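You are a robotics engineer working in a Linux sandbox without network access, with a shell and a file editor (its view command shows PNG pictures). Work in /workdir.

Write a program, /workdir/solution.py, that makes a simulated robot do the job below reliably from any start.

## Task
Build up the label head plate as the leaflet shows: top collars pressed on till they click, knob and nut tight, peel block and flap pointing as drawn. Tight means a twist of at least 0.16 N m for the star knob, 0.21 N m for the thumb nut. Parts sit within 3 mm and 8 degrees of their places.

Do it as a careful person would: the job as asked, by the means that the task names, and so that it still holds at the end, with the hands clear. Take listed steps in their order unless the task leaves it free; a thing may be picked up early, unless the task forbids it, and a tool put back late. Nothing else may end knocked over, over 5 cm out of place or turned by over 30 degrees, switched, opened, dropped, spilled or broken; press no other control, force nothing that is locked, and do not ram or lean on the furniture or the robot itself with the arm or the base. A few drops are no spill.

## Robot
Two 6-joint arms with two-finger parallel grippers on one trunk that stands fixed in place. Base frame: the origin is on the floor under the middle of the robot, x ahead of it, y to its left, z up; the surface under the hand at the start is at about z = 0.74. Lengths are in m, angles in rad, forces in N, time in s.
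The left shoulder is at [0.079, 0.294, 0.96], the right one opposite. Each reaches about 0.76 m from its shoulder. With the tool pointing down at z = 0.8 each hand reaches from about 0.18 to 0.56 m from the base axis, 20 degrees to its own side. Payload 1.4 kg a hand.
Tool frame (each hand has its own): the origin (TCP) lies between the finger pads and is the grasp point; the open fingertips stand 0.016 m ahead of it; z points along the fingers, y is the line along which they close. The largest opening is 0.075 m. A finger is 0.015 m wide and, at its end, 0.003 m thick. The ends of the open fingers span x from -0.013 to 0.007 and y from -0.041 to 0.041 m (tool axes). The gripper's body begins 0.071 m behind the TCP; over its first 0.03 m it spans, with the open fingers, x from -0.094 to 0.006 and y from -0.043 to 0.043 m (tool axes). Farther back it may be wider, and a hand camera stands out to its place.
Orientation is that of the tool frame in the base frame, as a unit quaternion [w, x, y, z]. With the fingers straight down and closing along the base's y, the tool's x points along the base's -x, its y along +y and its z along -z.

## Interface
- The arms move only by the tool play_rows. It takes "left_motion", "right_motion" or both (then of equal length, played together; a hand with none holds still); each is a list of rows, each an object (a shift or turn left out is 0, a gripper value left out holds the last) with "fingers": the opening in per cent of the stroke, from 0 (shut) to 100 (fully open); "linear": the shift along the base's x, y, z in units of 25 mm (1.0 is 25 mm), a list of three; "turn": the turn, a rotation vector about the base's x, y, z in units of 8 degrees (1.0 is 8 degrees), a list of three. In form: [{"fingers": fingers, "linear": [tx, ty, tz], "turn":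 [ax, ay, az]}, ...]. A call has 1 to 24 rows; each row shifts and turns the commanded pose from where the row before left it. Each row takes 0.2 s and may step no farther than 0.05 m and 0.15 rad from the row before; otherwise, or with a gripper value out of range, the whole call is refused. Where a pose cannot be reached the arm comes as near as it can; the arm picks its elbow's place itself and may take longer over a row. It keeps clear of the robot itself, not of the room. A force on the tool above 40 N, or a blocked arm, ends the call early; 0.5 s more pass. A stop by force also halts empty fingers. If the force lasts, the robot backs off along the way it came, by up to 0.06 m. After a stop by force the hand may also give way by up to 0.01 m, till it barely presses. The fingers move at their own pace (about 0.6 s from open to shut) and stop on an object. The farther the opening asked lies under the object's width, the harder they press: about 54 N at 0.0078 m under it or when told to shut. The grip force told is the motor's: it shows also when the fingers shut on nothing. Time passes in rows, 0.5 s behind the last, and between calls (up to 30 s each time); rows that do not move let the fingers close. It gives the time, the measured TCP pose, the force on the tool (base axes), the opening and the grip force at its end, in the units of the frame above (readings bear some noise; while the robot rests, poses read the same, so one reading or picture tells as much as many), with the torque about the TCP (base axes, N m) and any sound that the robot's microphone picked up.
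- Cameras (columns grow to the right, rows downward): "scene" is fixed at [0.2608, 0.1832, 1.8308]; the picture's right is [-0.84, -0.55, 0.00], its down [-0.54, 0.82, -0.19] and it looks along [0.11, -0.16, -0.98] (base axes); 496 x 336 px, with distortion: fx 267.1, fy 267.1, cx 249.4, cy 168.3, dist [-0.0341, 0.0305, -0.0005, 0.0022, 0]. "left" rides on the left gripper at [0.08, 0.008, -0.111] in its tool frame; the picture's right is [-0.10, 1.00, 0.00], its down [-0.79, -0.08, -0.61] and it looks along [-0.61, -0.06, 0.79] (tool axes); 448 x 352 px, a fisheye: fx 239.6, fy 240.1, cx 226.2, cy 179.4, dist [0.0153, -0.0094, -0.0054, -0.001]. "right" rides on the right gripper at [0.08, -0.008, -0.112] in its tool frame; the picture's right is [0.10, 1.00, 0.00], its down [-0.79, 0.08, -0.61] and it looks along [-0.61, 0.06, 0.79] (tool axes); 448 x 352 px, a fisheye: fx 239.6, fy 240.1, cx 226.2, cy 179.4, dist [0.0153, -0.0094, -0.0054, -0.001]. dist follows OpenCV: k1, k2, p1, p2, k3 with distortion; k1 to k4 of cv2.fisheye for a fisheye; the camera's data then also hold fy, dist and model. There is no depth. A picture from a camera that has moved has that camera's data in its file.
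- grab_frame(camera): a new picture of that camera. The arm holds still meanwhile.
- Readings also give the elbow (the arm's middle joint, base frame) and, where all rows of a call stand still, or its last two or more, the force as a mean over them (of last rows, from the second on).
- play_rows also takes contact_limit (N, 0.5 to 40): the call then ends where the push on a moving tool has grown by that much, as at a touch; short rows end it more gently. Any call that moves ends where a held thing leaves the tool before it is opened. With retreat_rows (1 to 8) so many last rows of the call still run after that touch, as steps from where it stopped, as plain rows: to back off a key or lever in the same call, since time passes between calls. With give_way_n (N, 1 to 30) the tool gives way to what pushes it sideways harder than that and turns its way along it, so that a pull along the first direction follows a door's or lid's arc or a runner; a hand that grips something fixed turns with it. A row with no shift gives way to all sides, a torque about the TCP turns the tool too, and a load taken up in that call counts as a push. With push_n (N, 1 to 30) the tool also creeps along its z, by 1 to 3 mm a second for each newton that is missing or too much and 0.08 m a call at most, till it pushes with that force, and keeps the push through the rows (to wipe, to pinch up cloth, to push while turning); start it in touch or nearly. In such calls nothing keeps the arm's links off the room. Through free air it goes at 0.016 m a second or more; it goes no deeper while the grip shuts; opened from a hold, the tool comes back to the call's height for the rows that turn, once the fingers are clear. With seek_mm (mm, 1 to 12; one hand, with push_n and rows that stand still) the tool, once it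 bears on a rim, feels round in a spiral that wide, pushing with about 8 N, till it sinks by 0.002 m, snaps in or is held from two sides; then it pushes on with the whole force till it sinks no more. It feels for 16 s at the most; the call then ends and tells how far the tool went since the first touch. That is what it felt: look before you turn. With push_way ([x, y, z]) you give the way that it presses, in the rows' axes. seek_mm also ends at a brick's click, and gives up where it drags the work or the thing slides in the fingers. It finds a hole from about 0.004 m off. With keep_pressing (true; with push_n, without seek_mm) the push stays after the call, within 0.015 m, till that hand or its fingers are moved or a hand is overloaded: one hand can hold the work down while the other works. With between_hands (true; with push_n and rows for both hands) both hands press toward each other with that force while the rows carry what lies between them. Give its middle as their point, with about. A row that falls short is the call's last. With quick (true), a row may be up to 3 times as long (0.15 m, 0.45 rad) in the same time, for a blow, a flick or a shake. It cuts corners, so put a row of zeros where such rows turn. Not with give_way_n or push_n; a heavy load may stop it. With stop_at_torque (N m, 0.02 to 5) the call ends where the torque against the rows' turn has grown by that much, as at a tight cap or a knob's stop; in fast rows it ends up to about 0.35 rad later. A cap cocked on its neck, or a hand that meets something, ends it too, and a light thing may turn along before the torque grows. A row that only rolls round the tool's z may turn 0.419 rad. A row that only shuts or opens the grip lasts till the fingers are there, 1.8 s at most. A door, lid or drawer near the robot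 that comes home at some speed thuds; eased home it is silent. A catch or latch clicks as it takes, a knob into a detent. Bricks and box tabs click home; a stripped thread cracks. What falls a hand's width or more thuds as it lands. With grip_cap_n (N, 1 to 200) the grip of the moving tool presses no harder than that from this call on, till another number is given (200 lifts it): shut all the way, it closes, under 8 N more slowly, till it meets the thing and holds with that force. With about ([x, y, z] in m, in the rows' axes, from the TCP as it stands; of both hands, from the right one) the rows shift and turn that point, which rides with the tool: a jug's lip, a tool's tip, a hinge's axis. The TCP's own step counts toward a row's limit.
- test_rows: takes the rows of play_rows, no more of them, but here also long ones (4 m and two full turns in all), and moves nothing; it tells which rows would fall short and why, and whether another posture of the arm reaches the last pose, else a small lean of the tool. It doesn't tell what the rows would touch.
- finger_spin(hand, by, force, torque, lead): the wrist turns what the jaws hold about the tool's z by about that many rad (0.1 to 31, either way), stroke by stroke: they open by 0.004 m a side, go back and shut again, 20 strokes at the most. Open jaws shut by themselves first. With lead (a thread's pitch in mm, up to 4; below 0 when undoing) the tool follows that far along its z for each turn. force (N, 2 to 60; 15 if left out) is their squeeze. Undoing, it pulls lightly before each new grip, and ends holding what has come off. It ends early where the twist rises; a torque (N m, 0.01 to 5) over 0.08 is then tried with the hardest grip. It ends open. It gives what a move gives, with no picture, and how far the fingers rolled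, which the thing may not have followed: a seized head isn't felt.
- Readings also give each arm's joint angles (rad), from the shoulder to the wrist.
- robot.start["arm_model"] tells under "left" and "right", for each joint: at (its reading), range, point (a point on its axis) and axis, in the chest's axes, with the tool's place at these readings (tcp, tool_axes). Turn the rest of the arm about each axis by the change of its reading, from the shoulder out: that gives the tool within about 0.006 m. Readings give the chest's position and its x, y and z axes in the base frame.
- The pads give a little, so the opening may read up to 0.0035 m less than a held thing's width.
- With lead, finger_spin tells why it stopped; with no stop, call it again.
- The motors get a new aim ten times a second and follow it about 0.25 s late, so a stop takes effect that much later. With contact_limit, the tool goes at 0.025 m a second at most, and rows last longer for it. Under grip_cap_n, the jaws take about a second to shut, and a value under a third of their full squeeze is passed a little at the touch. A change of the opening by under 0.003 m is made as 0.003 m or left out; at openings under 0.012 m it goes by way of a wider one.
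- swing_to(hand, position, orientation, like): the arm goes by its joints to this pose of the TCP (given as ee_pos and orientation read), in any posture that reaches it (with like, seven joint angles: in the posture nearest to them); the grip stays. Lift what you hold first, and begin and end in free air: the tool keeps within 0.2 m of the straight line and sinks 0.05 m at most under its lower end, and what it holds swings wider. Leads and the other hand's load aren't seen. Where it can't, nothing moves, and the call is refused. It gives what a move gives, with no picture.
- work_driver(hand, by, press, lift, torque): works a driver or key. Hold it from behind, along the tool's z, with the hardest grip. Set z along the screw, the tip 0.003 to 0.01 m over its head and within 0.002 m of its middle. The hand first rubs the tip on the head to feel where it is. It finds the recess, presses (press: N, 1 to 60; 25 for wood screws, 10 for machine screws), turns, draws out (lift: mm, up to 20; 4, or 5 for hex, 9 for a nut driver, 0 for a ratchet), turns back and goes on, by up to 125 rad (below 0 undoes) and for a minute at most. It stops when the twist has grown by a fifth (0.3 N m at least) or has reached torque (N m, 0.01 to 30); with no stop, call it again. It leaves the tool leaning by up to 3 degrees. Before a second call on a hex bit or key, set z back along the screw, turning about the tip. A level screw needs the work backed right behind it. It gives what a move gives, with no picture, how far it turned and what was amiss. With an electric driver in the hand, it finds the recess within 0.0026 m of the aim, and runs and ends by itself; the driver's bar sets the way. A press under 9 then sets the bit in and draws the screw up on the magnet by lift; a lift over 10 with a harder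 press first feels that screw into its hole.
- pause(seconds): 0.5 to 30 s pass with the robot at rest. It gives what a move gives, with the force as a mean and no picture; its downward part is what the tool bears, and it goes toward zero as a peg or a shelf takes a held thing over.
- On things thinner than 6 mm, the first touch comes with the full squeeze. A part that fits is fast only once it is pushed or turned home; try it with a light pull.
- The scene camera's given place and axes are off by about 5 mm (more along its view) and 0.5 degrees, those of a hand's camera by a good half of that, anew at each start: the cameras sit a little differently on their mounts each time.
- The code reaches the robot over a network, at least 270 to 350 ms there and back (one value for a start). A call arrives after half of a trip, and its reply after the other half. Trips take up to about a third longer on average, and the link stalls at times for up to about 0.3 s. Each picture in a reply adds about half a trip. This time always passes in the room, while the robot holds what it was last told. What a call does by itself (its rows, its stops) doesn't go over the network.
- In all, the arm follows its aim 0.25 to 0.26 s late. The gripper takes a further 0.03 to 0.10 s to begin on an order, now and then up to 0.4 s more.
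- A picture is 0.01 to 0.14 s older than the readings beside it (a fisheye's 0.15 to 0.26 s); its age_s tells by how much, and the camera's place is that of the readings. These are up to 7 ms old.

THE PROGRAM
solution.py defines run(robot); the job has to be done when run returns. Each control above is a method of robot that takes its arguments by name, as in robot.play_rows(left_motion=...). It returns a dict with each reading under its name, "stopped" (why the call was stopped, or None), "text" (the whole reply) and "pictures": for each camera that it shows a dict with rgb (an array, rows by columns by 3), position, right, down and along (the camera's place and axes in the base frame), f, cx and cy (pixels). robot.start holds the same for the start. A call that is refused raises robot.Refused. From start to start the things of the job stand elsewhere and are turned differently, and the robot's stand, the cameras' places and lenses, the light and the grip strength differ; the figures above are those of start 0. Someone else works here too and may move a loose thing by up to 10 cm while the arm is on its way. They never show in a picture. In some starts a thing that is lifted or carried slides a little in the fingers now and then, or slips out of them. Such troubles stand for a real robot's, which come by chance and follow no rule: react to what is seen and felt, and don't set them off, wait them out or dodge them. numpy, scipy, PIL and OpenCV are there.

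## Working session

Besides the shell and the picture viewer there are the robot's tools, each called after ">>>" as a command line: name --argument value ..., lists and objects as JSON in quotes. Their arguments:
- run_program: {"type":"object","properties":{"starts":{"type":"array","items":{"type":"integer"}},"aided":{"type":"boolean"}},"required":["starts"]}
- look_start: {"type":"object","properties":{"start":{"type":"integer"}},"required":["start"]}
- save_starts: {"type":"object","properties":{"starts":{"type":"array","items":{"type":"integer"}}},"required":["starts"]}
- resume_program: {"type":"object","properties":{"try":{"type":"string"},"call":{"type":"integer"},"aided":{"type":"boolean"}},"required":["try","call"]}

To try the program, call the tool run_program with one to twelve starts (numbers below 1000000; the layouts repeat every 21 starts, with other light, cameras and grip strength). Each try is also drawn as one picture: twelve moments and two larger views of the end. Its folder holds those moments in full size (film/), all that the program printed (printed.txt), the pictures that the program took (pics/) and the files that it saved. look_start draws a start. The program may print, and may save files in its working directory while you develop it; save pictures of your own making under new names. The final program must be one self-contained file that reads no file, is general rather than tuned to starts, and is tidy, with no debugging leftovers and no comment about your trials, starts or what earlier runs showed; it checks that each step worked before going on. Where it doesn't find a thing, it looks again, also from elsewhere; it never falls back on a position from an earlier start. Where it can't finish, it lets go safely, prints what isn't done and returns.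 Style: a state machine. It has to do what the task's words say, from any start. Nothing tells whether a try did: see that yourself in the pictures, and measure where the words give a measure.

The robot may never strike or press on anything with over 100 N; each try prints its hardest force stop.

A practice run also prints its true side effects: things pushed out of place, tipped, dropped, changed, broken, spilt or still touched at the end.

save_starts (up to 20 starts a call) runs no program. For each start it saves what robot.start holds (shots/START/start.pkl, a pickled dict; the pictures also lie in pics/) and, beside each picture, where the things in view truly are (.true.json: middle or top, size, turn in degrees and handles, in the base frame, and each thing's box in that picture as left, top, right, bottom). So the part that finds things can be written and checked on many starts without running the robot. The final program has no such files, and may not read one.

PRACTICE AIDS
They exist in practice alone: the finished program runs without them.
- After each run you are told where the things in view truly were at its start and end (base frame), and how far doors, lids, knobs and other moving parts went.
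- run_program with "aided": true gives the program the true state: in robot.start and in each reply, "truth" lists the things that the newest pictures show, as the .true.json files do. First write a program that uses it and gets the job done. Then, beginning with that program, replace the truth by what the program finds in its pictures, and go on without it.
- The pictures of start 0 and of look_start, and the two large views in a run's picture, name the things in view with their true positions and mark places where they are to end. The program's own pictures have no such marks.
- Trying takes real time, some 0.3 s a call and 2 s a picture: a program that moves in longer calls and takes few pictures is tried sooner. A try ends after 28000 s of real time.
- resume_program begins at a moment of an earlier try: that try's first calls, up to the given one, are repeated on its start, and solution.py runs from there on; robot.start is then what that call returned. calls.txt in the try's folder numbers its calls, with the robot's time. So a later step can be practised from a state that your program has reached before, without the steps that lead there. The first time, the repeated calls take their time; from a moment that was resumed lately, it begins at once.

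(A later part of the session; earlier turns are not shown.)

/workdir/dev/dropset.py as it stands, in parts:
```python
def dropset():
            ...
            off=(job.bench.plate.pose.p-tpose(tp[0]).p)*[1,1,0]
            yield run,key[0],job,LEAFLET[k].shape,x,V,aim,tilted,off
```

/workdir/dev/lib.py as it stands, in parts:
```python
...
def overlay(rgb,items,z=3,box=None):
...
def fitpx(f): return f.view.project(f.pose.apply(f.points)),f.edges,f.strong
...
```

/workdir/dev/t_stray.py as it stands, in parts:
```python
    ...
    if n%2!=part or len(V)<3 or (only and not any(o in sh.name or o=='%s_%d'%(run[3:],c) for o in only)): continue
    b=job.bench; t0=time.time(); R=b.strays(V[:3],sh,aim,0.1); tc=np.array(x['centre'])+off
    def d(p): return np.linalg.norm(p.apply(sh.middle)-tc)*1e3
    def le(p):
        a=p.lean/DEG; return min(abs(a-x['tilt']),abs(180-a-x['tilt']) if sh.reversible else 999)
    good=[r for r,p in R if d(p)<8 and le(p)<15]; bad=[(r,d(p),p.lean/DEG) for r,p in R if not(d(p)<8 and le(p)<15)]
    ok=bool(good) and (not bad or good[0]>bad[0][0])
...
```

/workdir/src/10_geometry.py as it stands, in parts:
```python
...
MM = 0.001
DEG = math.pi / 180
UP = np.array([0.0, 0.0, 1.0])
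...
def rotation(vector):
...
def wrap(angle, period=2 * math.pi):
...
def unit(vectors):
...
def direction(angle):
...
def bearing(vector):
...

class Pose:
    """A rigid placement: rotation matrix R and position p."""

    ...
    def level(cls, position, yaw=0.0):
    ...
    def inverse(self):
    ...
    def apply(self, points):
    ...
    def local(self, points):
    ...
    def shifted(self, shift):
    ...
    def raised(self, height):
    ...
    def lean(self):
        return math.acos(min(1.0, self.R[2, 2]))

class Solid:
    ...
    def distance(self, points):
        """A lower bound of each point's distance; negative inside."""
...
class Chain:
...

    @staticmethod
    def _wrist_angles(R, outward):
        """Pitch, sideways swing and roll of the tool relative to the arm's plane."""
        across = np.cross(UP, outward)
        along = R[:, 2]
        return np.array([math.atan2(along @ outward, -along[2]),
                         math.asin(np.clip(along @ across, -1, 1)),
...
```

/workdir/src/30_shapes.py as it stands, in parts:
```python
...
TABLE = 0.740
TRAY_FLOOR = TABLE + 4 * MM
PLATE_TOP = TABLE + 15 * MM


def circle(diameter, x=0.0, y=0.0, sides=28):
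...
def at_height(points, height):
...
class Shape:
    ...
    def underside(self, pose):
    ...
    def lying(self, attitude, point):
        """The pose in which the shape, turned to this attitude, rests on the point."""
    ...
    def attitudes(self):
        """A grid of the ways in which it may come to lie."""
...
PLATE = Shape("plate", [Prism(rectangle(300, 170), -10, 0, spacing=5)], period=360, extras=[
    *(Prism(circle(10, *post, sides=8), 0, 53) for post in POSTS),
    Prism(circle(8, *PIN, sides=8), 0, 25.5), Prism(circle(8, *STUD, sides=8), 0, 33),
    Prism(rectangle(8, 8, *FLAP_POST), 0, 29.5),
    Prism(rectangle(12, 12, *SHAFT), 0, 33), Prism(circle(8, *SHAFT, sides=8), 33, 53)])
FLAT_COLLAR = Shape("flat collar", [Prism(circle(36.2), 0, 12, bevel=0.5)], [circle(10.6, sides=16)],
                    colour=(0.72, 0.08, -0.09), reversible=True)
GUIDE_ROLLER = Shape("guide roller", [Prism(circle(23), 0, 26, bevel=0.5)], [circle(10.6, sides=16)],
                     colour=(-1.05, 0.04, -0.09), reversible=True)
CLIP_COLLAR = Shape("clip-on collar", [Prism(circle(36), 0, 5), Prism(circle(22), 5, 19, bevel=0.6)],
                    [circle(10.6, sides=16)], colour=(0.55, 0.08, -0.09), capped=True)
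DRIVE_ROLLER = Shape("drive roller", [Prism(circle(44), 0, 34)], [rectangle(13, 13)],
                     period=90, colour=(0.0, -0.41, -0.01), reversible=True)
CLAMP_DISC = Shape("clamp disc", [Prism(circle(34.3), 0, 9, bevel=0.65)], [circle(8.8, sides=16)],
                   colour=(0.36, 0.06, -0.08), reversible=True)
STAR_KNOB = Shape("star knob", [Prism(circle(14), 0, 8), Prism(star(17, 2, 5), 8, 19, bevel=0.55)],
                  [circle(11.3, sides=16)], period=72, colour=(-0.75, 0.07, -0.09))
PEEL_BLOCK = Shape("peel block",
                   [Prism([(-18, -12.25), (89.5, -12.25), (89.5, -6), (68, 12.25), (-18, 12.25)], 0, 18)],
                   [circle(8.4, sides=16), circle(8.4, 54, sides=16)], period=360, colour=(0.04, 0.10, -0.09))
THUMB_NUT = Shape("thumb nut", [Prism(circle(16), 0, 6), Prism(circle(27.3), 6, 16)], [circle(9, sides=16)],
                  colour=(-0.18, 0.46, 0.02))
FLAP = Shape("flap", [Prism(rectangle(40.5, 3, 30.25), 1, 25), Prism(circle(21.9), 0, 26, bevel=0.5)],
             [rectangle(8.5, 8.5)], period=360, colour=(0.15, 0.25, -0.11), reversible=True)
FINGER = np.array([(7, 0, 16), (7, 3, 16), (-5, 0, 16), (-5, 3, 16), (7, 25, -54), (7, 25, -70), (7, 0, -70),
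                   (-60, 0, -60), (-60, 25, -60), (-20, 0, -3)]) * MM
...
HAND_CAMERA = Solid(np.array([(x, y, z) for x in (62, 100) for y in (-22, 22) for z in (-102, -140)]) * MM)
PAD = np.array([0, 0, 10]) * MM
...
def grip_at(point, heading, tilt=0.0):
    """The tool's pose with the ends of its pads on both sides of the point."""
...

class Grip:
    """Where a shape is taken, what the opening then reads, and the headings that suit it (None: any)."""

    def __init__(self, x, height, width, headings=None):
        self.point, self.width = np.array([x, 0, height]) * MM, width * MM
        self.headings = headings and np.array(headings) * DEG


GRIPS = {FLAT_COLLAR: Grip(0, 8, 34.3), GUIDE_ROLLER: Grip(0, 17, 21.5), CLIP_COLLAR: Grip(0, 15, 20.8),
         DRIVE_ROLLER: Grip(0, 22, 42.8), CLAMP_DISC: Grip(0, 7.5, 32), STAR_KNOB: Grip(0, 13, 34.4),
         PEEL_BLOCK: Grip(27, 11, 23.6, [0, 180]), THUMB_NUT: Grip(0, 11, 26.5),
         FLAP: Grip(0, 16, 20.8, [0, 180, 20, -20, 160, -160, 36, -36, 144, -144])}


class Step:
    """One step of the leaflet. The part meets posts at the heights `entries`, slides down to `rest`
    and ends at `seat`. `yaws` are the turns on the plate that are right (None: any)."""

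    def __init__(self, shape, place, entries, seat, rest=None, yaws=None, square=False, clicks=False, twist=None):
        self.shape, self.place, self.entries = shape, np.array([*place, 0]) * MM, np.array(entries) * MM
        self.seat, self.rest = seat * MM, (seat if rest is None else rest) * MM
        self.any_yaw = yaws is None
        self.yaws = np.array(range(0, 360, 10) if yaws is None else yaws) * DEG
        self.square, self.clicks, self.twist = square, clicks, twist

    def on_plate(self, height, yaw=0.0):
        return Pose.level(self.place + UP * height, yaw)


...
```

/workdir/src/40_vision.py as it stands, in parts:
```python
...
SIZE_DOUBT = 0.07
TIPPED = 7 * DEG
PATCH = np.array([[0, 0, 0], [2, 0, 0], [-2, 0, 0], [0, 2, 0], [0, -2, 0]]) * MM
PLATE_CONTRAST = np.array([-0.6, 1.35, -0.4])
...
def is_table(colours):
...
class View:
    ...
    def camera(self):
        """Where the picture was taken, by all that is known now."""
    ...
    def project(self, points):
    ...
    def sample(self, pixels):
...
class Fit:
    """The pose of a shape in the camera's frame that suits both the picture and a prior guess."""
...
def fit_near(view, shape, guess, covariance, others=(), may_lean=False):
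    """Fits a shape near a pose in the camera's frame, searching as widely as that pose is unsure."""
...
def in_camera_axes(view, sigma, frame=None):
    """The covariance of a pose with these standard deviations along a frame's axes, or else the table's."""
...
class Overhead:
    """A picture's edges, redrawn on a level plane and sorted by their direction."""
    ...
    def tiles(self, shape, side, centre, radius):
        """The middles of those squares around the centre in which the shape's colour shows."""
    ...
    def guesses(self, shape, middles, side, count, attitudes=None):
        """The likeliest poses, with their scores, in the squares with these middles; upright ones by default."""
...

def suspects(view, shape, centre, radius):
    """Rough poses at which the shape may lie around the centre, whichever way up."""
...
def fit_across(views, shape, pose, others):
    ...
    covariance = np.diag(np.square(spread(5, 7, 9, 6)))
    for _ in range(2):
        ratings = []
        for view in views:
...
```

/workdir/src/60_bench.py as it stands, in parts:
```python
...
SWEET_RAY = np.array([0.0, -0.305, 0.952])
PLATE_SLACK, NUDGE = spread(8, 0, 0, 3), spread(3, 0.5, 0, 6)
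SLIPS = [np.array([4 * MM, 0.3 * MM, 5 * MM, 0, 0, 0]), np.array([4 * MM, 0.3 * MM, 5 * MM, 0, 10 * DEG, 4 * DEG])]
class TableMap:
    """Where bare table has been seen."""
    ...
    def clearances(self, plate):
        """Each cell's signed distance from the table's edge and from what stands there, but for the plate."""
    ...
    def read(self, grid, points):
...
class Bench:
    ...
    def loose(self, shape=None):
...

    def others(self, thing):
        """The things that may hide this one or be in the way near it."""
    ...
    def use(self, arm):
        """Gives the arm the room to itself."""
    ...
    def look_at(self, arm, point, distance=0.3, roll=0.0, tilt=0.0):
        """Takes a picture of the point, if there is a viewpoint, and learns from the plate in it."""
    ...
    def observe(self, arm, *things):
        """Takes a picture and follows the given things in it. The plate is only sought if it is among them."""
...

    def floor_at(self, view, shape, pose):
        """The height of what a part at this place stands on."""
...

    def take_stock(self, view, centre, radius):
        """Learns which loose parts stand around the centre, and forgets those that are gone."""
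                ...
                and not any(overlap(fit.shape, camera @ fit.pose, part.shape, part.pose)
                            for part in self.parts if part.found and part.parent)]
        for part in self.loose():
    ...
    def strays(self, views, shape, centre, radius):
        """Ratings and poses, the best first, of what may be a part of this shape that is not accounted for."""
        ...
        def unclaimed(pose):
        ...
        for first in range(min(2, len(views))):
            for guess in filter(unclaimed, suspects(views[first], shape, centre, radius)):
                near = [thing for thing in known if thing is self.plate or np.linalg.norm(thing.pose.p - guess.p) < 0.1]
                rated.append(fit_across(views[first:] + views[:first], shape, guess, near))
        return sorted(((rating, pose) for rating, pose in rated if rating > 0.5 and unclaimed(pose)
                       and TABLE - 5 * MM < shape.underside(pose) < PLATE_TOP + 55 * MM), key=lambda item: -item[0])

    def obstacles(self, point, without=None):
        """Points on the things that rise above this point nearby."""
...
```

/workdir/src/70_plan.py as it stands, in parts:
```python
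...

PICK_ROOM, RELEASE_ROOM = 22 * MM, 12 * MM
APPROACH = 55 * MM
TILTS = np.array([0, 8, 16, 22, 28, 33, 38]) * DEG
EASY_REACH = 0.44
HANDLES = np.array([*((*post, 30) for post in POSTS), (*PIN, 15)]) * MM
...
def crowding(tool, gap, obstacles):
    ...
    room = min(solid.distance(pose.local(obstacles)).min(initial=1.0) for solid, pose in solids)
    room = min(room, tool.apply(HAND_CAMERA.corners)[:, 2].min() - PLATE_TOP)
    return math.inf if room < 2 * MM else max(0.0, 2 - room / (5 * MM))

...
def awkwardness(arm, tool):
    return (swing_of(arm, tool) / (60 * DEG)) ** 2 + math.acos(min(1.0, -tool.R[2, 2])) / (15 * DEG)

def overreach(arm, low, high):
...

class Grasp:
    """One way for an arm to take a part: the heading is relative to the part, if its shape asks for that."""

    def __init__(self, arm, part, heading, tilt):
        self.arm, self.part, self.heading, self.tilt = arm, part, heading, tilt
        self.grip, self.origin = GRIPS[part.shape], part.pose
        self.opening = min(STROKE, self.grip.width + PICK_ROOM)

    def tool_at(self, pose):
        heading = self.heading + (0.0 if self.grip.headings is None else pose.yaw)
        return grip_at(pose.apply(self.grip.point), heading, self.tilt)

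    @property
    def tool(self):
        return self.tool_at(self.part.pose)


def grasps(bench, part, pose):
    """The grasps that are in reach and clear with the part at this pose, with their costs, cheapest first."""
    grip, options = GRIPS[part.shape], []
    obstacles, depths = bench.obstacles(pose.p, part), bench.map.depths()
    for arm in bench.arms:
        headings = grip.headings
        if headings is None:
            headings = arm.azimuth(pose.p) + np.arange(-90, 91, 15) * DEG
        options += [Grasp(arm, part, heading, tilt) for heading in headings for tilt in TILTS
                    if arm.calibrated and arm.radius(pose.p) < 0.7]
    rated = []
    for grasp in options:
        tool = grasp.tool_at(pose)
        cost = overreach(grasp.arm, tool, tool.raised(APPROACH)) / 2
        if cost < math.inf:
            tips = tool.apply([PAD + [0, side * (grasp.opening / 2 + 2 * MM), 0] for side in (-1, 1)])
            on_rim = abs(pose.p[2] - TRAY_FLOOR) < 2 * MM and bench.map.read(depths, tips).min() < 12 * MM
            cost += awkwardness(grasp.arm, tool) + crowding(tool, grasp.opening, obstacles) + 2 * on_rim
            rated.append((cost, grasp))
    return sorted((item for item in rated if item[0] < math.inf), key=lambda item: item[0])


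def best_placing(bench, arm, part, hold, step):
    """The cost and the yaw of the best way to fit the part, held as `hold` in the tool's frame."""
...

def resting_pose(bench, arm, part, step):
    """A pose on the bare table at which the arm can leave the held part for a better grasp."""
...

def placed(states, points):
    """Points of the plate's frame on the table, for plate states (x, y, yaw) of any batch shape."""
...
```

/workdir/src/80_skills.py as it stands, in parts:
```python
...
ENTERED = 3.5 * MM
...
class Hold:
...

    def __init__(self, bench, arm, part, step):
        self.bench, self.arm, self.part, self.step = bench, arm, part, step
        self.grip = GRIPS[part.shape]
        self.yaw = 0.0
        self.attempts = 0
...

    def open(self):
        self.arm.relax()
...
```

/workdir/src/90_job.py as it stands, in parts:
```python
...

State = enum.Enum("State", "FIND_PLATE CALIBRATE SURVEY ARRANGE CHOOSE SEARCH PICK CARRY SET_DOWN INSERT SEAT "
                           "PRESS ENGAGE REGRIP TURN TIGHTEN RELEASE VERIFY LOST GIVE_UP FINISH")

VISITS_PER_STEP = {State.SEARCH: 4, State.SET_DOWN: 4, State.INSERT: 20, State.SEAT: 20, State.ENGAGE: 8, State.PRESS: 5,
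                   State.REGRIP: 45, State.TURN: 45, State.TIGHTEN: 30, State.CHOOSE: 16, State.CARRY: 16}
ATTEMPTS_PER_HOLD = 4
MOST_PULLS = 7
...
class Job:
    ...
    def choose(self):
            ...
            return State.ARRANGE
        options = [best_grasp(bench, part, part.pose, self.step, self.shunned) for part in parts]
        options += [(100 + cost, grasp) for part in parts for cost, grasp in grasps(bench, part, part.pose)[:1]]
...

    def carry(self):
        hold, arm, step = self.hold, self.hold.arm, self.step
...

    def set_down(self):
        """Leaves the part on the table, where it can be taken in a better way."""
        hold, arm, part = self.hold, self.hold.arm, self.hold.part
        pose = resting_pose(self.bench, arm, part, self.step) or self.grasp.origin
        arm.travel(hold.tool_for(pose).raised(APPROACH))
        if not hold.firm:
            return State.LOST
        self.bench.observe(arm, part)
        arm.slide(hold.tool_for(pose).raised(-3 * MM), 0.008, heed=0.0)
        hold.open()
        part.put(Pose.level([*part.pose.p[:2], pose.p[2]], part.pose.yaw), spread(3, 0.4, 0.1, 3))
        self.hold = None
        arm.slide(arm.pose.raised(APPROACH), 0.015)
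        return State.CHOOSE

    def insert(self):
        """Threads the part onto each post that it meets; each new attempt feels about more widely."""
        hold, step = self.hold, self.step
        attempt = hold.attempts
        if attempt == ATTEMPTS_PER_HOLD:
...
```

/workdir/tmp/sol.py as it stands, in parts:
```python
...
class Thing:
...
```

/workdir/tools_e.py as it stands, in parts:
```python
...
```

View /workdir/start0/pics/000_scene.png

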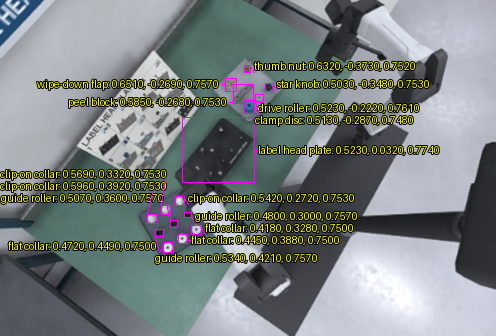

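```bash
cd /workdir && cat > tmp/ed1.py <<'E'
import sys; sys.path.insert(0,'/workdir')
from tools_e import *
# ---- shapes
sub('src/30_shapes.py','PLATE_TOP = TABLE + 15 * MM\n','TRAY_RIM = TABLE + 18 * MM\nPLATE_TOP = TABLE + 15 * MM\n')
between('src/30_shapes.py','class Grip:','class Step:','''class Grip:
    """Where a shape is taken, what the opening then reads, the headings that suit it (None: any), and how
    high the fingertips stay over its underside."""

    def __init__(self, x, height, width, headings=None, clearance=1.5):
        self.point, self.width, self.clearance = np.array([x, 0, height]) * MM, width * MM, clearance * MM
        self.headings = headings and np.array(headings) * DEG


GRIPS = {FLAT_COLLAR: Grip(0, 8, 34.3), GUIDE_ROLLER: Grip(0, 17, 21.5), CLIP_COLLAR: Grip(0, 15, 20.8, clearance=8.5),
         DRIVE_ROLLER: Grip(0, 22, 42.8), CLAMP_DISC: Grip(0, 7.5, 32), STAR_KNOB: Grip(0, 13, 34.4),
         PEEL_BLOCK: Grip(27, 11, 23.6, [0, 180]), THUMB_NUT: Grip(0, 11, 26.5),
         FLAP: Grip(0, 16, 20.8, [0, 180, 20, -20, 160, -160, 36, -36, 144, -144])}


def grip_for(shape, pose):
    """The shape's usual grip; for a tipped part, a level one across its widest prism."""
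    if pose.lean < TIPPED:
        return GRIPS[shape]
    prism = max(shape.prisms, key=lambda prism: np.ptp(prism.top[:, 1]))
    along = bearing(pose.R[:, 0 if shape.oblong else 2])
    width = np.ptp(pose.apply(prism.corners) @ direction(along + math.pi / 2)) - 1.5 * MM
    heading = 0.0 if shape.oblong else along / DEG
    headings = [heading, heading + 180] if shape.oblong or pose.lean < math.pi - TIPPED else None
    return Grip(GRIPS[shape].point[0] / MM, (prism.low + prism.high) / 2 / MM, width / MM, headings, 2.0)


''')
sub('src/40_vision.py','TIPPED = 7 * DEG\n','')
sub('src/30_shapes.py','PLATE_TOP = TABLE + 15 * MM\n','PLATE_TOP = TABLE + 15 * MM\nTIPPED = 7 * DEG\n')
sub('src/10_geometry.py','return math.acos(min(1.0, self.R[2, 2]))','return angle_between(self.R[:, 2], UP)')
sub('src/10_geometry.py','class Pose:','''def angle_between(first, second):
    return math.acos(np.clip(unit(first) @ unit(second), -1, 1))


class Pose:''')
# ---- bench
sub('src/60_bench.py','''    def others(self, thing):''','''    @staticmethod
    def stands(part):
        """Whether a loose part is upright on the table, a tray or the plate."""
        return part.pose.lean < TIPPED and np.abs(part.pose.p[2] - [TABLE, TRAY_FLOOR, PLATE_TOP]).min() < 2 * MM

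    def others(self, thing):''')
between('src/60_bench.py','    def floor_at(','    def take_stock(','''    def on_plate(self, points):
        return PLATE.prisms[0].distance(self.plate.pose.local(points) * [1, 1, 0] - UP * MM) < 0

    def floor_at(self, view, shape, pose):
        """The height of what a part at this place lies on."""
        if self.on_plate(pose.apply(shape.middle)):
            return PLATE_TOP
        around = view.camera.local(at_height(pose.apply(1.4 * shape.surface[::3] - 0.4 * shape.middle), TRAY_FLOOR))
        return TABLE if is_table(view.sample(view.project(around))).mean() > 0.4 else TRAY_FLOOR

''')
sub('src/60_bench.py','for part in self.parts if part.found and part.parent)]','for part in self.parts if part.found and (part.parent or not self.stands(part)))]')
between('src/60_bench.py','        return sorted(((rating, pose) for rating, pose in rated if rating > 0.5','    def obstacles(','''        strays = []
        for rating, pose in rated:
            lift = (shape.underside(pose) - self.floor_at(views[0], shape, pose)) / MM
            rating -= np.interp(lift, [-12, -2, 3, 8, 55, 60], [0.5, 0, 0, 0.1, 0.1, 1])
            if rating > STRAY_RATING and unclaimed(pose):
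                strays.append((rating, pose))
        return sorted(strays, key=lambda item: -item[0])

    def recover(self, shape, point, turn=0.0):
        """Looks from three sides for a missing part around the point, whichever way up it lies."""
        arm, known = min(self.arms, key=lambda arm: arm.radius(point)), len(self.loose(shape))
        views = [view for roll in (0, 65, -65) if (view := self.look_at(arm, point, 0.22, (roll + turn) * DEG))]
        part = next((part for part in self.parts if part.shape is shape and not part.found), None)
        for _, pose in self.strays(views, shape, point, 0.13)[:1] if part else []:
            if shape.reversible and pose.lean > math.pi / 2:
                pose = pose @ Pose(rotation([math.pi, 0, 0]), UP * shape.height)
            floor = self.floor_at(views[0], shape, pose)
            if pose.lean < TIPPED and pose.p[2] < floor + 4 * MM:
                part.put(Pose.level([*pose.p[:2], floor], pose.yaw), spread(3, 0.4, 0.1, 3))
            else:
                part.put(pose if pose.lean > TIPPED else Pose.level(pose.p, pose.yaw), spread(2, 2, 3, 3))
        for view in views:
            if len(self.loose(shape)) <= known:
                self.take_stock(view, point, 0.2)
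        return len(self.loose(shape)) > known

    def ground(self, point):
        """Points on the table, the plate and the trays around the point, but not where the fingers go."""
        away = np.linalg.norm((self.map.points - point)[:, :2], axis=1)
        near = (away > 55 * MM) & (away < 0.19)
        points, bare = self.map.points[near], self.map.depths().ravel()[near] == 0
        return np.c_[points[:, :2], np.where(self.on_plate(points), PLATE_TOP, np.where(bare, TABLE, TRAY_RIM))]

''')
sub('src/60_bench.py','PLATE_SLACK, NUDGE =','STRAY_RATING = 0.55\nPLATE_SLACK, NUDGE =')
# ---- plan
sub('src/70_plan.py','''    room = min(room, tool.apply(HAND_CAMERA.corners)[:, 2].min() - PLATE_TOP)
''','')
sub('src/70_plan.py','math.acos(min(1.0, -tool.R[2, 2])) / (15 * DEG)','angle_between(tool.R[:, 2], -UP) / (15 * DEG)')
sub('src/70_plan.py','EASY_REACH =','RIGHTING_TILTS = np.arange(-36, 49, 6) * DEG\nEASY_REACH =')
between('src/70_plan.py','class Grasp:','def best_placing(','''class Grasp:
    """One way for an arm to take a part: the heading is relative to the part, if that is oblong."""

    def __init__(self, arm, part, grip, heading, tilt, room):
        self.arm, self.part, self.grip, self.heading, self.tilt = arm, part, grip, heading, tilt
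        self.origin = part.pose
        self.opening = min(STROKE, grip.width + room)

    def tool_at(self, pose):
        shape = self.part.shape
        tool = grip_at(pose.apply(self.grip.point), self.heading + pose.yaw * shape.oblong, self.tilt)
        return tool.raised(max(0.0, shape.underside(pose) + self.grip.clearance - tool.apply(FINGER)[:, 2].min()))

    @property
    def tool(self):
        return self.tool_at(self.part.pose)


def hand_side(shape, hold):
    """Where the hand is in the frame of a part that it holds; for an oblong part, across its length."""
    return unit(-hold.R[2] * [not shape.oblong, 1, 1] + [0, 1e-3, 0])


def grasps(bench, part, pose, room=PICK_ROOM):
    """The grasps that are in reach and clear with the part at this pose, with their costs, cheapest first.
    A tipped part is best taken from the side of its top."""
    shape, grip, tipped = part.shape, grip_for(part.shape, pose), pose.lean > TIPPED
    point, options = pose.apply(grip.point), []
    obstacles, depths = bench.obstacles(at_height(point[None], shape.underside(pose))[0], part), bench.map.depths()
    if tipped:
        obstacles = np.r_[obstacles, bench.ground(point)]
    for arm in bench.arms:
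        headings = grip.headings
        if headings is None:
            headings = arm.azimuth(point) + np.arange(-90, 91, 15) * DEG
        options += [Grasp(arm, part, grip, heading, tilt, room) for heading in headings
                    for tilt in (RIGHTING_TILTS if tipped else TILTS) if arm.calibrated and arm.radius(point) < 0.7]
    rated = []
    for grasp in options:
        tool = grasp.tool_at(pose)
        cost = overreach(grasp.arm, tool, tool.raised(APPROACH)) / 2
        if cost < math.inf:
            tips = tool.apply([PAD + [0, side * (grasp.opening / 2 + 2 * MM), 0] for side in (-1, 1)])
            on_rim = abs(shape.underside(pose) - TRAY_FLOOR) < 2 * MM and bench.map.read(depths, tips).min() < 12 * MM
            cost += awkwardness(grasp.arm, tool) + crowding(tool, grasp.opening, obstacles) + 2 * on_rim
            upper = hand_side(shape, tool.inverse() @ pose)[2]
            cost += max(0.0, math.acos(abs(upper) if shape.reversible else upper) - 40 * DEG) / (3 * DEG)
            rated.append((cost, grasp))
    rated = sorted((item for item in rated if item[0] < math.inf), key=lambda item: item[0])
    return rated if rated or room < PICK_ROOM else grasps(bench, part, pose, TIGHT_ROOM)


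''')
sub('src/70_plan.py','PICK_ROOM, RELEASE_ROOM = 22 * MM, 12 * MM','PICK_ROOM, RELEASE_ROOM, TIGHT_ROOM = 22 * MM, 12 * MM, 8 * MM')
between('src/70_plan.py','def resting_pose(','def placed(','''def free_points(bench, arm, part, step):
    """Points on the bare table with room for the part, the handiest for this arm and the step first."""
    points = bench.map.points.reshape(*TableMap.CELLS, 3)[::5, ::5].reshape(-1, 3)
    room = np.minimum(bench.map.read(bench.map.clearances(bench.plate.pose), points),
                      PLATE.prisms[0].distance(at_height(bench.plate.pose.local(points), -MM)))
    for other in bench.loose():
        room = np.minimum(room, np.linalg.norm(points - other.pose.apply(other.shape.middle), axis=1) - other.shape.radius)
    goal = bench.plate.pose.apply(step.place)
    fitter = min(bench.arms, key=lambda each: each.radius(goal))
    points = points[(room > np.linalg.norm(part.shape.corners - part.shape.middle, axis=1).max() + 20 * MM)
                    & (points[:, 0] > 0.24) & (arm.radius(points) < 0.56) & (fitter.radius(points) < 0.56)]
    cost = np.abs(fitter.radius(points) - 0.36) + np.abs(arm.radius(points) - 0.4) + 0.2 * np.linalg.norm(points - goal, axis=1)
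    return points[np.argsort(cost)][:90:3]


def resting_pose(bench, arm, part, step, gap):
    """A pose on the bare table at which the arm can leave the held part, as upright as the hand allows."""
    shape, hold = part.shape, part.variable.value
    side = hand_side(shape, hold)
    axis, away = unit(np.cross(side, UP)), angle_between(side, UP)
    leans = np.arange(0, away + DEG, 4 * DEG)
    if shape.reversible and side[2] < 0:
        leans = np.arange(math.pi, away - DEG, -4 * DEG)
    spots = [(point, np.r_[bench.obstacles(point), bench.ground(point)]) for point in free_points(bench, arm, part, step)]
    for lean, (point, obstacles) in itertools.product(leans[np.abs(away - leans) < 62 * DEG], spots):
        rated = []
        for yaw in np.arange(0, 360, 30) * DEG:
            pose = shape.lying(rotation(UP * yaw) @ rotation(axis * lean), point)
            tool = pose @ hold.inverse()
            lift = max(0.0, TABLE - tool.apply(FINGER + [0, gap / 2, 0])[:, 2].min(),
                       TABLE - tool.apply((FINGER + [0, gap / 2, 0]) * [1, -1, 1])[:, 2].min())
            pose, tool = pose.raised(lift), tool.raised(lift)
            if overreach(arm, tool, tool.raised(APPROACH)) < 2:
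                rated.append((awkwardness(arm, tool) / 2 + crowding(tool, gap + RELEASE_ROOM, obstacles), pose))
        rated = sorted((item for item in rated if item[0] < math.inf), key=lambda item: item[0])
        rated = [(cost + best_grasp(bench, part, shape.lying(rotation(UP * pose.yaw), point), step)[0], pose)
                 for cost, pose in rated[:None if shape.oblong else 1]]
        cost, pose = min(rated, key=lambda item: item[0], default=(math.inf, None))
        if cost < math.inf:
            return pose
    return None


''')
# ---- skills
sub('src/80_skills.py','''    def __init__(self, bench, arm, part, step):
        self.bench, self.arm, self.part, self.step = bench, arm, part, step
        self.grip = GRIPS[part.shape]
''','''    def __init__(self, bench, grasp, step):
        self.bench, self.arm, self.part, self.grip, self.step = bench, grasp.arm, grasp.part, grasp.grip, step
        self.tipped = grasp.origin.lean > TIPPED
''')
# ---- job
between('src/90_job.py','        options = [best_grasp(bench, part, part.pose','    def carry(self)','''        options = [(200 + cost, grasp) for part in parts for cost, grasp in grasps(bench, part, part.pose)[:1]]
        options += [best_grasp(bench, part, part.pose, self.step, self.shunned) for part in parts if part.pose.lean < TIPPED]
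        options = [(cost + 300 * (bench.stands(grasp.part) and not bench.on_plate(grasp.origin.p)), grasp)
                   for cost, grasp in options if grasp]
        self.grasp = min(options, key=lambda option: option[0], default=(0, None))[1]
        return State.PICK if self.grasp else State.SEARCH

    def search(self):
        """Looks for the next step's part where it was last seen, then all over the table."""
        bench, shape, turn = self.bench, self.step.shape, SEARCH_TURNS[self.visits[State.SEARCH] % 3]
        for part in bench.loose(shape):
            part.found = bool(grasps(bench, part, part.pose))
        known = len(bench.loose(shape))
        if self.last_seen is not None and bench.recover(shape, self.last_seen, turn):
            return State.CHOOSE
        for view, point in self.sweep():
            for _, pose in bench.strays([view], shape, point, 0.2)[:1]:
                bench.recover(shape, at_height(pose.p[None], TABLE)[0], turn)
            if len(bench.loose(shape)) <= known:
                bench.take_stock(view, point, 0.2)
            if len(bench.loose(shape)) > known:
                break
        return State.CHOOSE

    def pick(self):
        bench, grasp, arm, expected = self.bench, self.grasp, self.grasp.arm, self.grasp.origin
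        self.last_seen = expected.apply(grasp.grip.point) * [1, 1, 0] + UP * TABLE
        bench.use(arm)
        arm.travel(grasp.tool.raised(APPROACH), grasp.opening)
        if bench.stands(grasp.part):
            bench.take_stock(bench.observe(arm), self.last_seen, 0.13)
            found = [part for part in bench.loose(self.step.shape) if np.linalg.norm(part.pose.p - expected.p) < 12 * MM
                     and (not part.shape.oblong or abs(wrap(part.pose.yaw - expected.yaw)) < 15 * DEG)]
            if not found:
                return State.CHOOSE
            grasp.part = found[0]
        else:
            bench.observe(arm, grasp.part)
        hold = Hold(bench, grasp, self.step)
        if self.approach() and hold.close():
            self.hold = hold
            return State.SEAT if hold.adopt_post() else State.LIFT
        self.shunned.append(grasp.heading)
        grasp.part.found = False
        arm.set_gap(grasp.opening)
        arm.slide(arm.pose.raised(APPROACH), 0.015)
        return State.SEARCH

    def approach(self):
        """Lowers the open fingers round the part, as long as it shows where it should be."""
        grasp, arm = self.grasp, self.grasp.arm
        for above in (22 * MM, 0.0):
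            arm.slide(grasp.tool.raised(above), 0.012)
            if self.bench.observe(arm, grasp.part).seen[grasp.part] is False:
                return False
        if np.linalg.norm(arm.pose.p - grasp.tool.p) > 2 * MM:
            arm.slide(grasp.tool)
        return True

    def lift(self):
        hold = self.hold
        hold.arm.slide(hold.arm.pose.raised(APPROACH), 0.015)
        if not hold.firm:
            return State.LOST
        self.bench.observe(hold.arm, hold.part)
        return State.SET_DOWN if hold.tipped else State.CARRY

''')
between('src/90_job.py','    def set_down(self)','    def insert(self)','''    def set_down(self):
        """Leaves the part on the table, upright or nearer to it, where it can be taken in a better way."""
        hold, arm, part = self.hold, self.hold.arm, self.hold.part
        pose = resting_pose(self.bench, arm, part, self.step, arm.gap) or self.grasp.origin
        arm.travel(hold.tool_for(pose).raised(APPROACH))
        if not hold.firm:
            return State.LOST
        self.bench.observe(arm, part)
        arm.slide(hold.tool_for(pose).raised(-3 * MM), 0.008, heed=0.0)
        if not hold.firm:
            return State.LOST
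        hold.open()
        part.put(Pose.level([*part.pose.p[:2], pose.p[2]], part.pose.yaw), spread(3, 0.4, 0.1, 3))
        part.found, self.hold, self.last_seen = not hold.tipped, None, at_height(pose.p[None], TABLE)[0]
        back = arm.pose.shifted(-arm.pose.R[:, 2] * 20 * MM)
        arm.follow(line(arm.target, back, 0.008) + line(back, back.raised(APPROACH), 0.015))
        return State.CHOOSE if part.found else State.SEARCH

''')
sub('src/90_job.py','PICK CARRY SET_DOWN','PICK LIFT CARRY SET_DOWN')
between('src/90_job.py','VISITS_PER_STEP =','ATTEMPTS_PER_HOLD','''VISITS_PER_STEP = {State.SEARCH: 10, State.SET_DOWN: 8, State.INSERT: 20, State.SEAT: 20, State.ENGAGE: 8, State.PRESS: 5,
                   State.REGRIP: 45, State.TURN: 45, State.TIGHTEN: 30, State.CHOOSE: 24, State.PICK: 20, State.CARRY: 16}
SEARCH_TURNS = [-25, 0, 25]
''')
sub('src/80_skills.py','''    def open(self):''','''    def adopt_post(self):
        """Whether the part is on its post already; if so, it keeps its turn as far as the step allows."""
        step, pose = self.step, self.bench.plate.pose.inverse() @ self.part.pose
        self.yaw = min(step.yaws, key=lambda yaw: abs(wrap(yaw - pose.yaw)))
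        return (not self.tipped and np.linalg.norm((pose.p - step.place)[:2]) < 4 * MM
                and self.height < step.entries[0] - ENTERED and abs(wrap(self.yaw - pose.yaw)) < 20 * DEG)

    def open(self):''')
E
python tmp/ed1.py && ./build.sh lib && python -c "
exec(open('tmp/sol.py').read())" && (python dev/t_stray.py 0 > tmp/s0.txt & python dev/t_stray.py 1 > tmp/s1.txt; wait; cat tmp/s0.txt tmp/s1.txt | sort | awk '$1=="BAD"{print} $1=="OK"{n++; if($6<0.75)print} END{print n}')
```

```text
BAD 10 211 thumb 0 -  4s
BAD 10 242 flap 45 - | 0.58 d4 l83 9s
BAD 10 460 guide 0 0.83 d2.4 l1 | 0.87 d109 l89 5s
BAD 11 167 star  148 0.57 d1.7 l13 | 0.80 d9 l29 7s
BAD 11 195 thumb 0 -  5s
BAD 11 409 guide 90 - | 0.88 d111 l1 5s
BAD 13 196 thumb 155 0.62 d3.2 l8 | 0.84 d6 l25 9s
BAD 13 352 clamp 0 - | 0.64 d59 l96 7s
BAD 13 380 guide 0 -  5s
BAD 13 407 clip- 0 0.78 d2.8 l2 | 0.86 d67 l18 7s
BAD 2 225 thumb 156 - | 0.69 d7 l26 7s
BAD 2 372 clamp 180 - | 0.58 d63 l73 7s
BAD 5 165 star  0 -  5s
BAD 9 355 guide 0 -  5s
OK  5 230 flap 90 0.65 d1.5 l0  8s
OK  5 356 guide 90 0.71 d1.3 l1  4s
OK  9 199 thumb 0 0.61 d4.2 l0  5s
OK  9 259 peel  5 0.70 d2.8 l0 | 0.60 d3 l173 17s
52
```

```bash
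cd /workdir && cat > dev/v_stray.py <<'E'
exec(open('dev/lib.py').read()); exec(open('dev/dropset.py').read())
Fit.__init__=_fit; ims=[]
for run,c,job,sh,x,V,aim,tilted,off in dropset():
    if '%s_%d'%(run[3:],c) not in sys.argv[1:]: continue
    b=job.bench; tc=np.array(x['centre'])+off
    S=[suspects(v,sh,aim,0.13) for v in V[:2]]
    near=[[(round(np.linalg.norm(p.apply(sh.middle)-tc)*1e3),round(p.lean/DEG)) for p in s if np.linalg.norm(p.apply(sh.middle)-tc)<.015] for s in S]
    print(run,c,sh.name,x['tilt'],x['foot_top_z'],'suspects',[len(s) for s in S],near)
    row=[]
    for v in V[:3]:
        px=v.project(v.camera.local(tc[None]))[0]; it=[]
        if x['tilt'] in(0,180):
            p=Pose.level(tc-UP*sh.height/2,x['yaw']*DEG)
            f=fit_near(v,sh,v.camera.inverse()@p,in_camera_axes(v,spread(4,2,0,15)),[b.plate]); it=[fitpx(f)] if f.count>=12 else []
            print('   q%.2f share%.2f c%.1f z%.1f floor%.0f'%(f.quality,f.share,f.colour_miss if f.count>=12 else 9,((v.camera@f.pose).p[2]-p.p[2])*1e3,b.floor_at(v,sh,p)*1e3))
        row.append(M.lab(overlay(v.image.astype(np.uint8),it,2.6,(*px,35)),'%s_%d'%(run[3:],c)))
    ims+=row
M.mont(ims,6,'tmp/a.png')
E
python dev/v_stray.py 10_211 11_195 13_352 13_380 5_165 9_355 2_372 11_409
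```

```text
28_2 372 clamp disc 180 [0.744, 0.753] suspects [40, 40] [[], [(6, 18), (6, 18), (13, 54), (10, 36), (13, 54), (15, 72)]]
   q0.94 share1.00 c0.1 z-4.8 floor744
   q0.77 share1.00 c0.1 z-4.1 floor744
   q0.76 share1.00 c0.1 z-5.8 floor744
28_5 165 star knob 0 [0.762, 0.781] suspects [40, 40] [[(13, 144), (12, 144), (12, 108), (14, 54), (13, 126)], [(11, 144), (12, 162), (11, 90), (13, 108)]]
   q0.81 share1.00 c0.1 z0.1 floor744
   q0.79 share1.00 c0.1 z-0.4 floor744
   q0.82 share1.00 c0.1 z0.4 floor744
28_9 355 guide roller 0 [0.755, 0.781] suspects [40, 40] [[(12, 0)], [(8, 18)]]
   q0.67 share0.83 c0.2 z-0.2 floor755
   q0.80 share0.83 c0.4 z-0.9 floor755
   q0.97 share0.83 c0.4 z0.3 floor755
28_10 211 thumb nut 0 [0.755, 0.771] suspects [40, 40] [[(10, 18), (9, 18), (9, 36), (9, 18), (10, 54), (9, 36), (5, 144), (9, 54), (12, 180), (9, 72), (7, 126), (10, 54), (8, 144), (14, 90), (9, 72), (10, 90), (6, 126), (8, 54), (7, 108), (8, 108), (7, 126), (5, 144), (7, 90), (10, 90), (11, 90), (8, 126), (7, 54), (7, 54), (7, 90)], [(11, 18), (12, 36), (10, 18), (13, 54), (7, 144), (12, 54), (9, 54), (10, 36), (8, 36), (12, 180), (12, 72), (5, 144), (9, 126), (7, 144), (8, 126), (12, 72), (11, 108), (7, 144), (8, 54), (11, 108), (7, 54), (12, 90), (13, 72), (10, 72), (12, 108), (7, 108), (6, 90), (11, 72), (7, 126), (10, 90), (12, 72), (10, 108), (8, 90)]]
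   q0.85 share1.00 c0.3 z0.3 floor755
   q0.80 share1.00 c0.7 z0.4 floor755
   q0.81 share1.00 c0.4 z0.2 floor755
28_11 195 thumb nut 0 [0.755, 0.771] suspects [40, 40] [[(11, 18), (12, 36), (11, 18), (13, 54), (9, 36), (10, 162), (12, 54), (11, 54), (7, 144), (10, 162), (11, 72), (8, 126), (14, 90), (10, 54), (12, 54), (8, 144), (9, 126), (8, 54), (8, 126), (9, 54), (11, 108), (10, 108), (12, 72)], [(13, 18), (13, 36), (11, 18), (12, 54), (11, 36), (8, 144), (11, 54), (9, 36), (14, 180), (12, 72), (12, 90), (12, 54), (10, 144), (10, 90), (6, 144), (8, 126), (11, 72), (9, 108), (14, 90), (14, 72), (5, 144), (7, 108), (7, 54), (8, 108)]]
   q0.82 share1.00 c0.3 z-0.2 floor755
   q0.84 share1.00 c0.2 z0.7 floor755
   q0.82 share1.00 c0.2 z0.0 floor755
28_11 409 guide roller 90 [0.752, 0.782] suspects [40, 40] [[(12, 72)], []]
28_13 352 clamp disc 0 [0.744, 0.753] suspects [40, 40] [[(7, 18), (8, 18), (12, 36), (13, 54)], [(2, 0), (11, 36), (11, 36), (14, 54), (12, 36), (11, 36), (14, 54)]]
   q0.82 share1.00 c0.2 z1.0 floor744
   q0.82 share1.00 c0.0 z-2.8 floor744
   q0.83 share1.00 c0.2 z-3.0 floor744
28_13 380 guide roller 0 [0.755, 0.781] suspects [40, 40] [[(13, 0), (9, 18), (13, 18), (10, 72)], [(9, 72), (13, 90), (10, 18)]]
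   q0.89 share0.83 c0.3 z-0.2 floor755
   q0.85 share0.82 c0.4 z0.1 floor755
   q0.95 share0.82 c0.5 z-0.8 floor755
```

View /workdir/tmp/a.png

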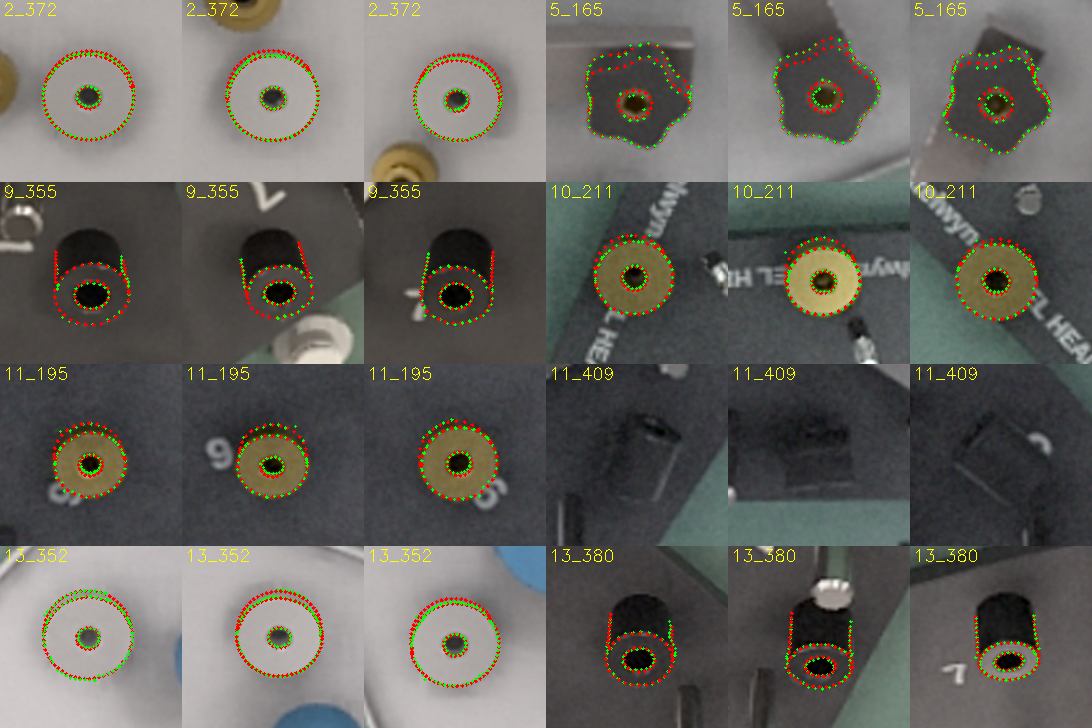

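```bash
cd /workdir && cat > tmp/ed2.py <<'E'
import sys; sys.path.insert(0,'/workdir')
from tools_e import *
between('src/40_vision.py','def suspects(','    for _ in range(2):\n        ratings','''def suspects(view, floor_at, shape, centre, radius):
    """Rough poses at which the shape may lie around the centre, whichever way up."""
    overhead = Overhead(view, TRAY_FLOOR + 10 * MM, 1.25 * MM, 0.36)
    middles = overhead.tiles(shape, 0.09, centre, radius)
    for score, pose in overhead.guesses(shape, middles, 0.09, 6) + overhead.guesses(shape, middles, 0.09, 36, shape.attitudes()):
        ray = overhead.camera.p - pose.apply(shape.middle)
        if score > 0.5:
            yield pose.shifted(ray / ray[2] * (floor_at(view, shape, pose) - TRAY_FLOOR))


def fit_across(views, shape, pose, others):
    """Fits a shape, free to lean, to several pictures. Gives a rating of up to 1, and the pose."""
    depth = np.r_[unit(pose.p - views[0].camera.p) * 12 * MM, np.zeros(3)]
    covariance = np.diag(np.square(spread(3, 3, 9, 6))) + np.outer(depth, depth)
''')
sub('src/60_bench.py','suspects(views[first], shape,','suspects(views[first], self.floor_at, shape,')
sub('dev/v_stray.py','suspects(v,sh,aim,0.13)','list(suspects(v,b.floor_at,sh,aim,0.13))')
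# judge only by what is near the dropped part
sub('dev/t_stray.py',"if not(d(p)<8 and le(p)<15)]","if not(d(p)<8 and le(p)<15) and not any(t['name']==x['name'] and 15e-3<np.linalg.norm(t['centre']+off-tc) and np.linalg.norm(t['centre']+off-p.apply(sh.middle))<.012 for t in job.all_truth)]")
sub('dev/dropset.py',"            yield run","            job.all_truth=[t for c,j in views for t in L[c][2].get('truth',[])]\n            yield run")
sub('dev/t_stray.py','aim,0.1)','aim,0.13)')
E
python tmp/ed2.py; cat > dev/ts.sh <<'E'
python dev/t_stray.py 0 "$@" > tmp/s0.txt & python dev/t_stray.py 1 "$@" > tmp/s1.txt; wait; cat tmp/s0.txt tmp/s1.txt | sort | awk '$1=="BAD"{print} $1=="OK"{n++; if($6<0.7||index($0,"|"))print} END{print n}'
E
sh dev/ts.sh
```

```text
BAD 10 242 flap 45 - | 0.59 d5 l79 10s
BAD 11 167 star  148 - | 0.80 d9 l29 7s
BAD 11 409 guide 90 -  6s
BAD 13 196 thumb 155 - | 0.85 d6 l26 7s
BAD 2 225 thumb 156 - | 0.69 d7 l26 7s
BAD 5 165 star  0 -  6s
OK  10 115 guide 90 0.87 d2.3 l1 | 0.59 d2 l73 8s
OK  10 146 clip- 180 0.97 d1.8 l6 | 0.80 d5 l163 9s
OK  10 181 star  33 0.82 d1.5 l3 | 0.67 d5 l18 10s
OK  10 211 thumb 0 0.87 d2.0 l12 | 0.81 d1 l16 9s
OK  10 337 flat  34 0.96 d0.4 l6 | 0.81 d1 l14 9s
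OK  11 195 thumb 0 0.86 d1.7 l2 | 0.71 d2 l27 9s
OK  11 226 flap 0 0.98 d0.8 l1 | 0.75 d4 l17 7s
OK  11 259 peel  90 0.89 d1.3 l2 | 0.73 d3 l70 23s
OK  11 318 flat  180 0.89 d1.4 l2 | 0.62 d2 l24 6s
OK  13 104 guide 0 0.90 d1.6 l0 | 0.63 d5 l21 4s
OK  13 165 star  0 0.86 d2.3 l1 | 0.63 d2 l37 6s
OK  13 259 peel  6 0.87 d1.6 l0 | 0.79 d1 l175 24s
OK  2 168 clip- 0 0.84 d2.8 l2 | 0.60 d118 l35 9s
OK  2 198 star  180 0.73 d3.9 l7 | 0.64 d6 l1 8s
OK  2 287 peel  90 0.93 d3.2 l11 | 0.63 d42 l96 22s
OK  2 372 clamp 180 0.64 d5.4 l3  8s
OK  2 406 guide 0 0.97 d1.6 l0 | 0.70 d3 l16 5s
OK  5 196 thumb 90 0.89 d1.4 l0 | 0.61 d6 l52 8s
OK  5 230 flap 90 0.65 d1.4 l0  7s
OK  5 263 peel  90 0.78 d2.2 l8 | 0.63 d2 l74 21s
OK  5 322 flat  90 0.93 d1.5 l0 | 0.56 d1 l48 6s
OK  9 106 guide 90 0.85 d2.3 l1 | 0.60 d9 l64 4s
OK  9 171 star  0 0.86 d5.4 l1 | 0.62 d8 l178 7s
OK  9 199 thumb 0 0.62 d3.8 l0  6s
OK  9 259 peel  5 0.70 d2.8 l0 | 0.63 d3 l174 24s
OK  9 313 flat  20 0.84 d1.6 l1 | 0.66 d3 l137 7s
OK  9 381 clip- 95 0.90 d1.8 l1 | 0.63 d128 l45 9s
60
```

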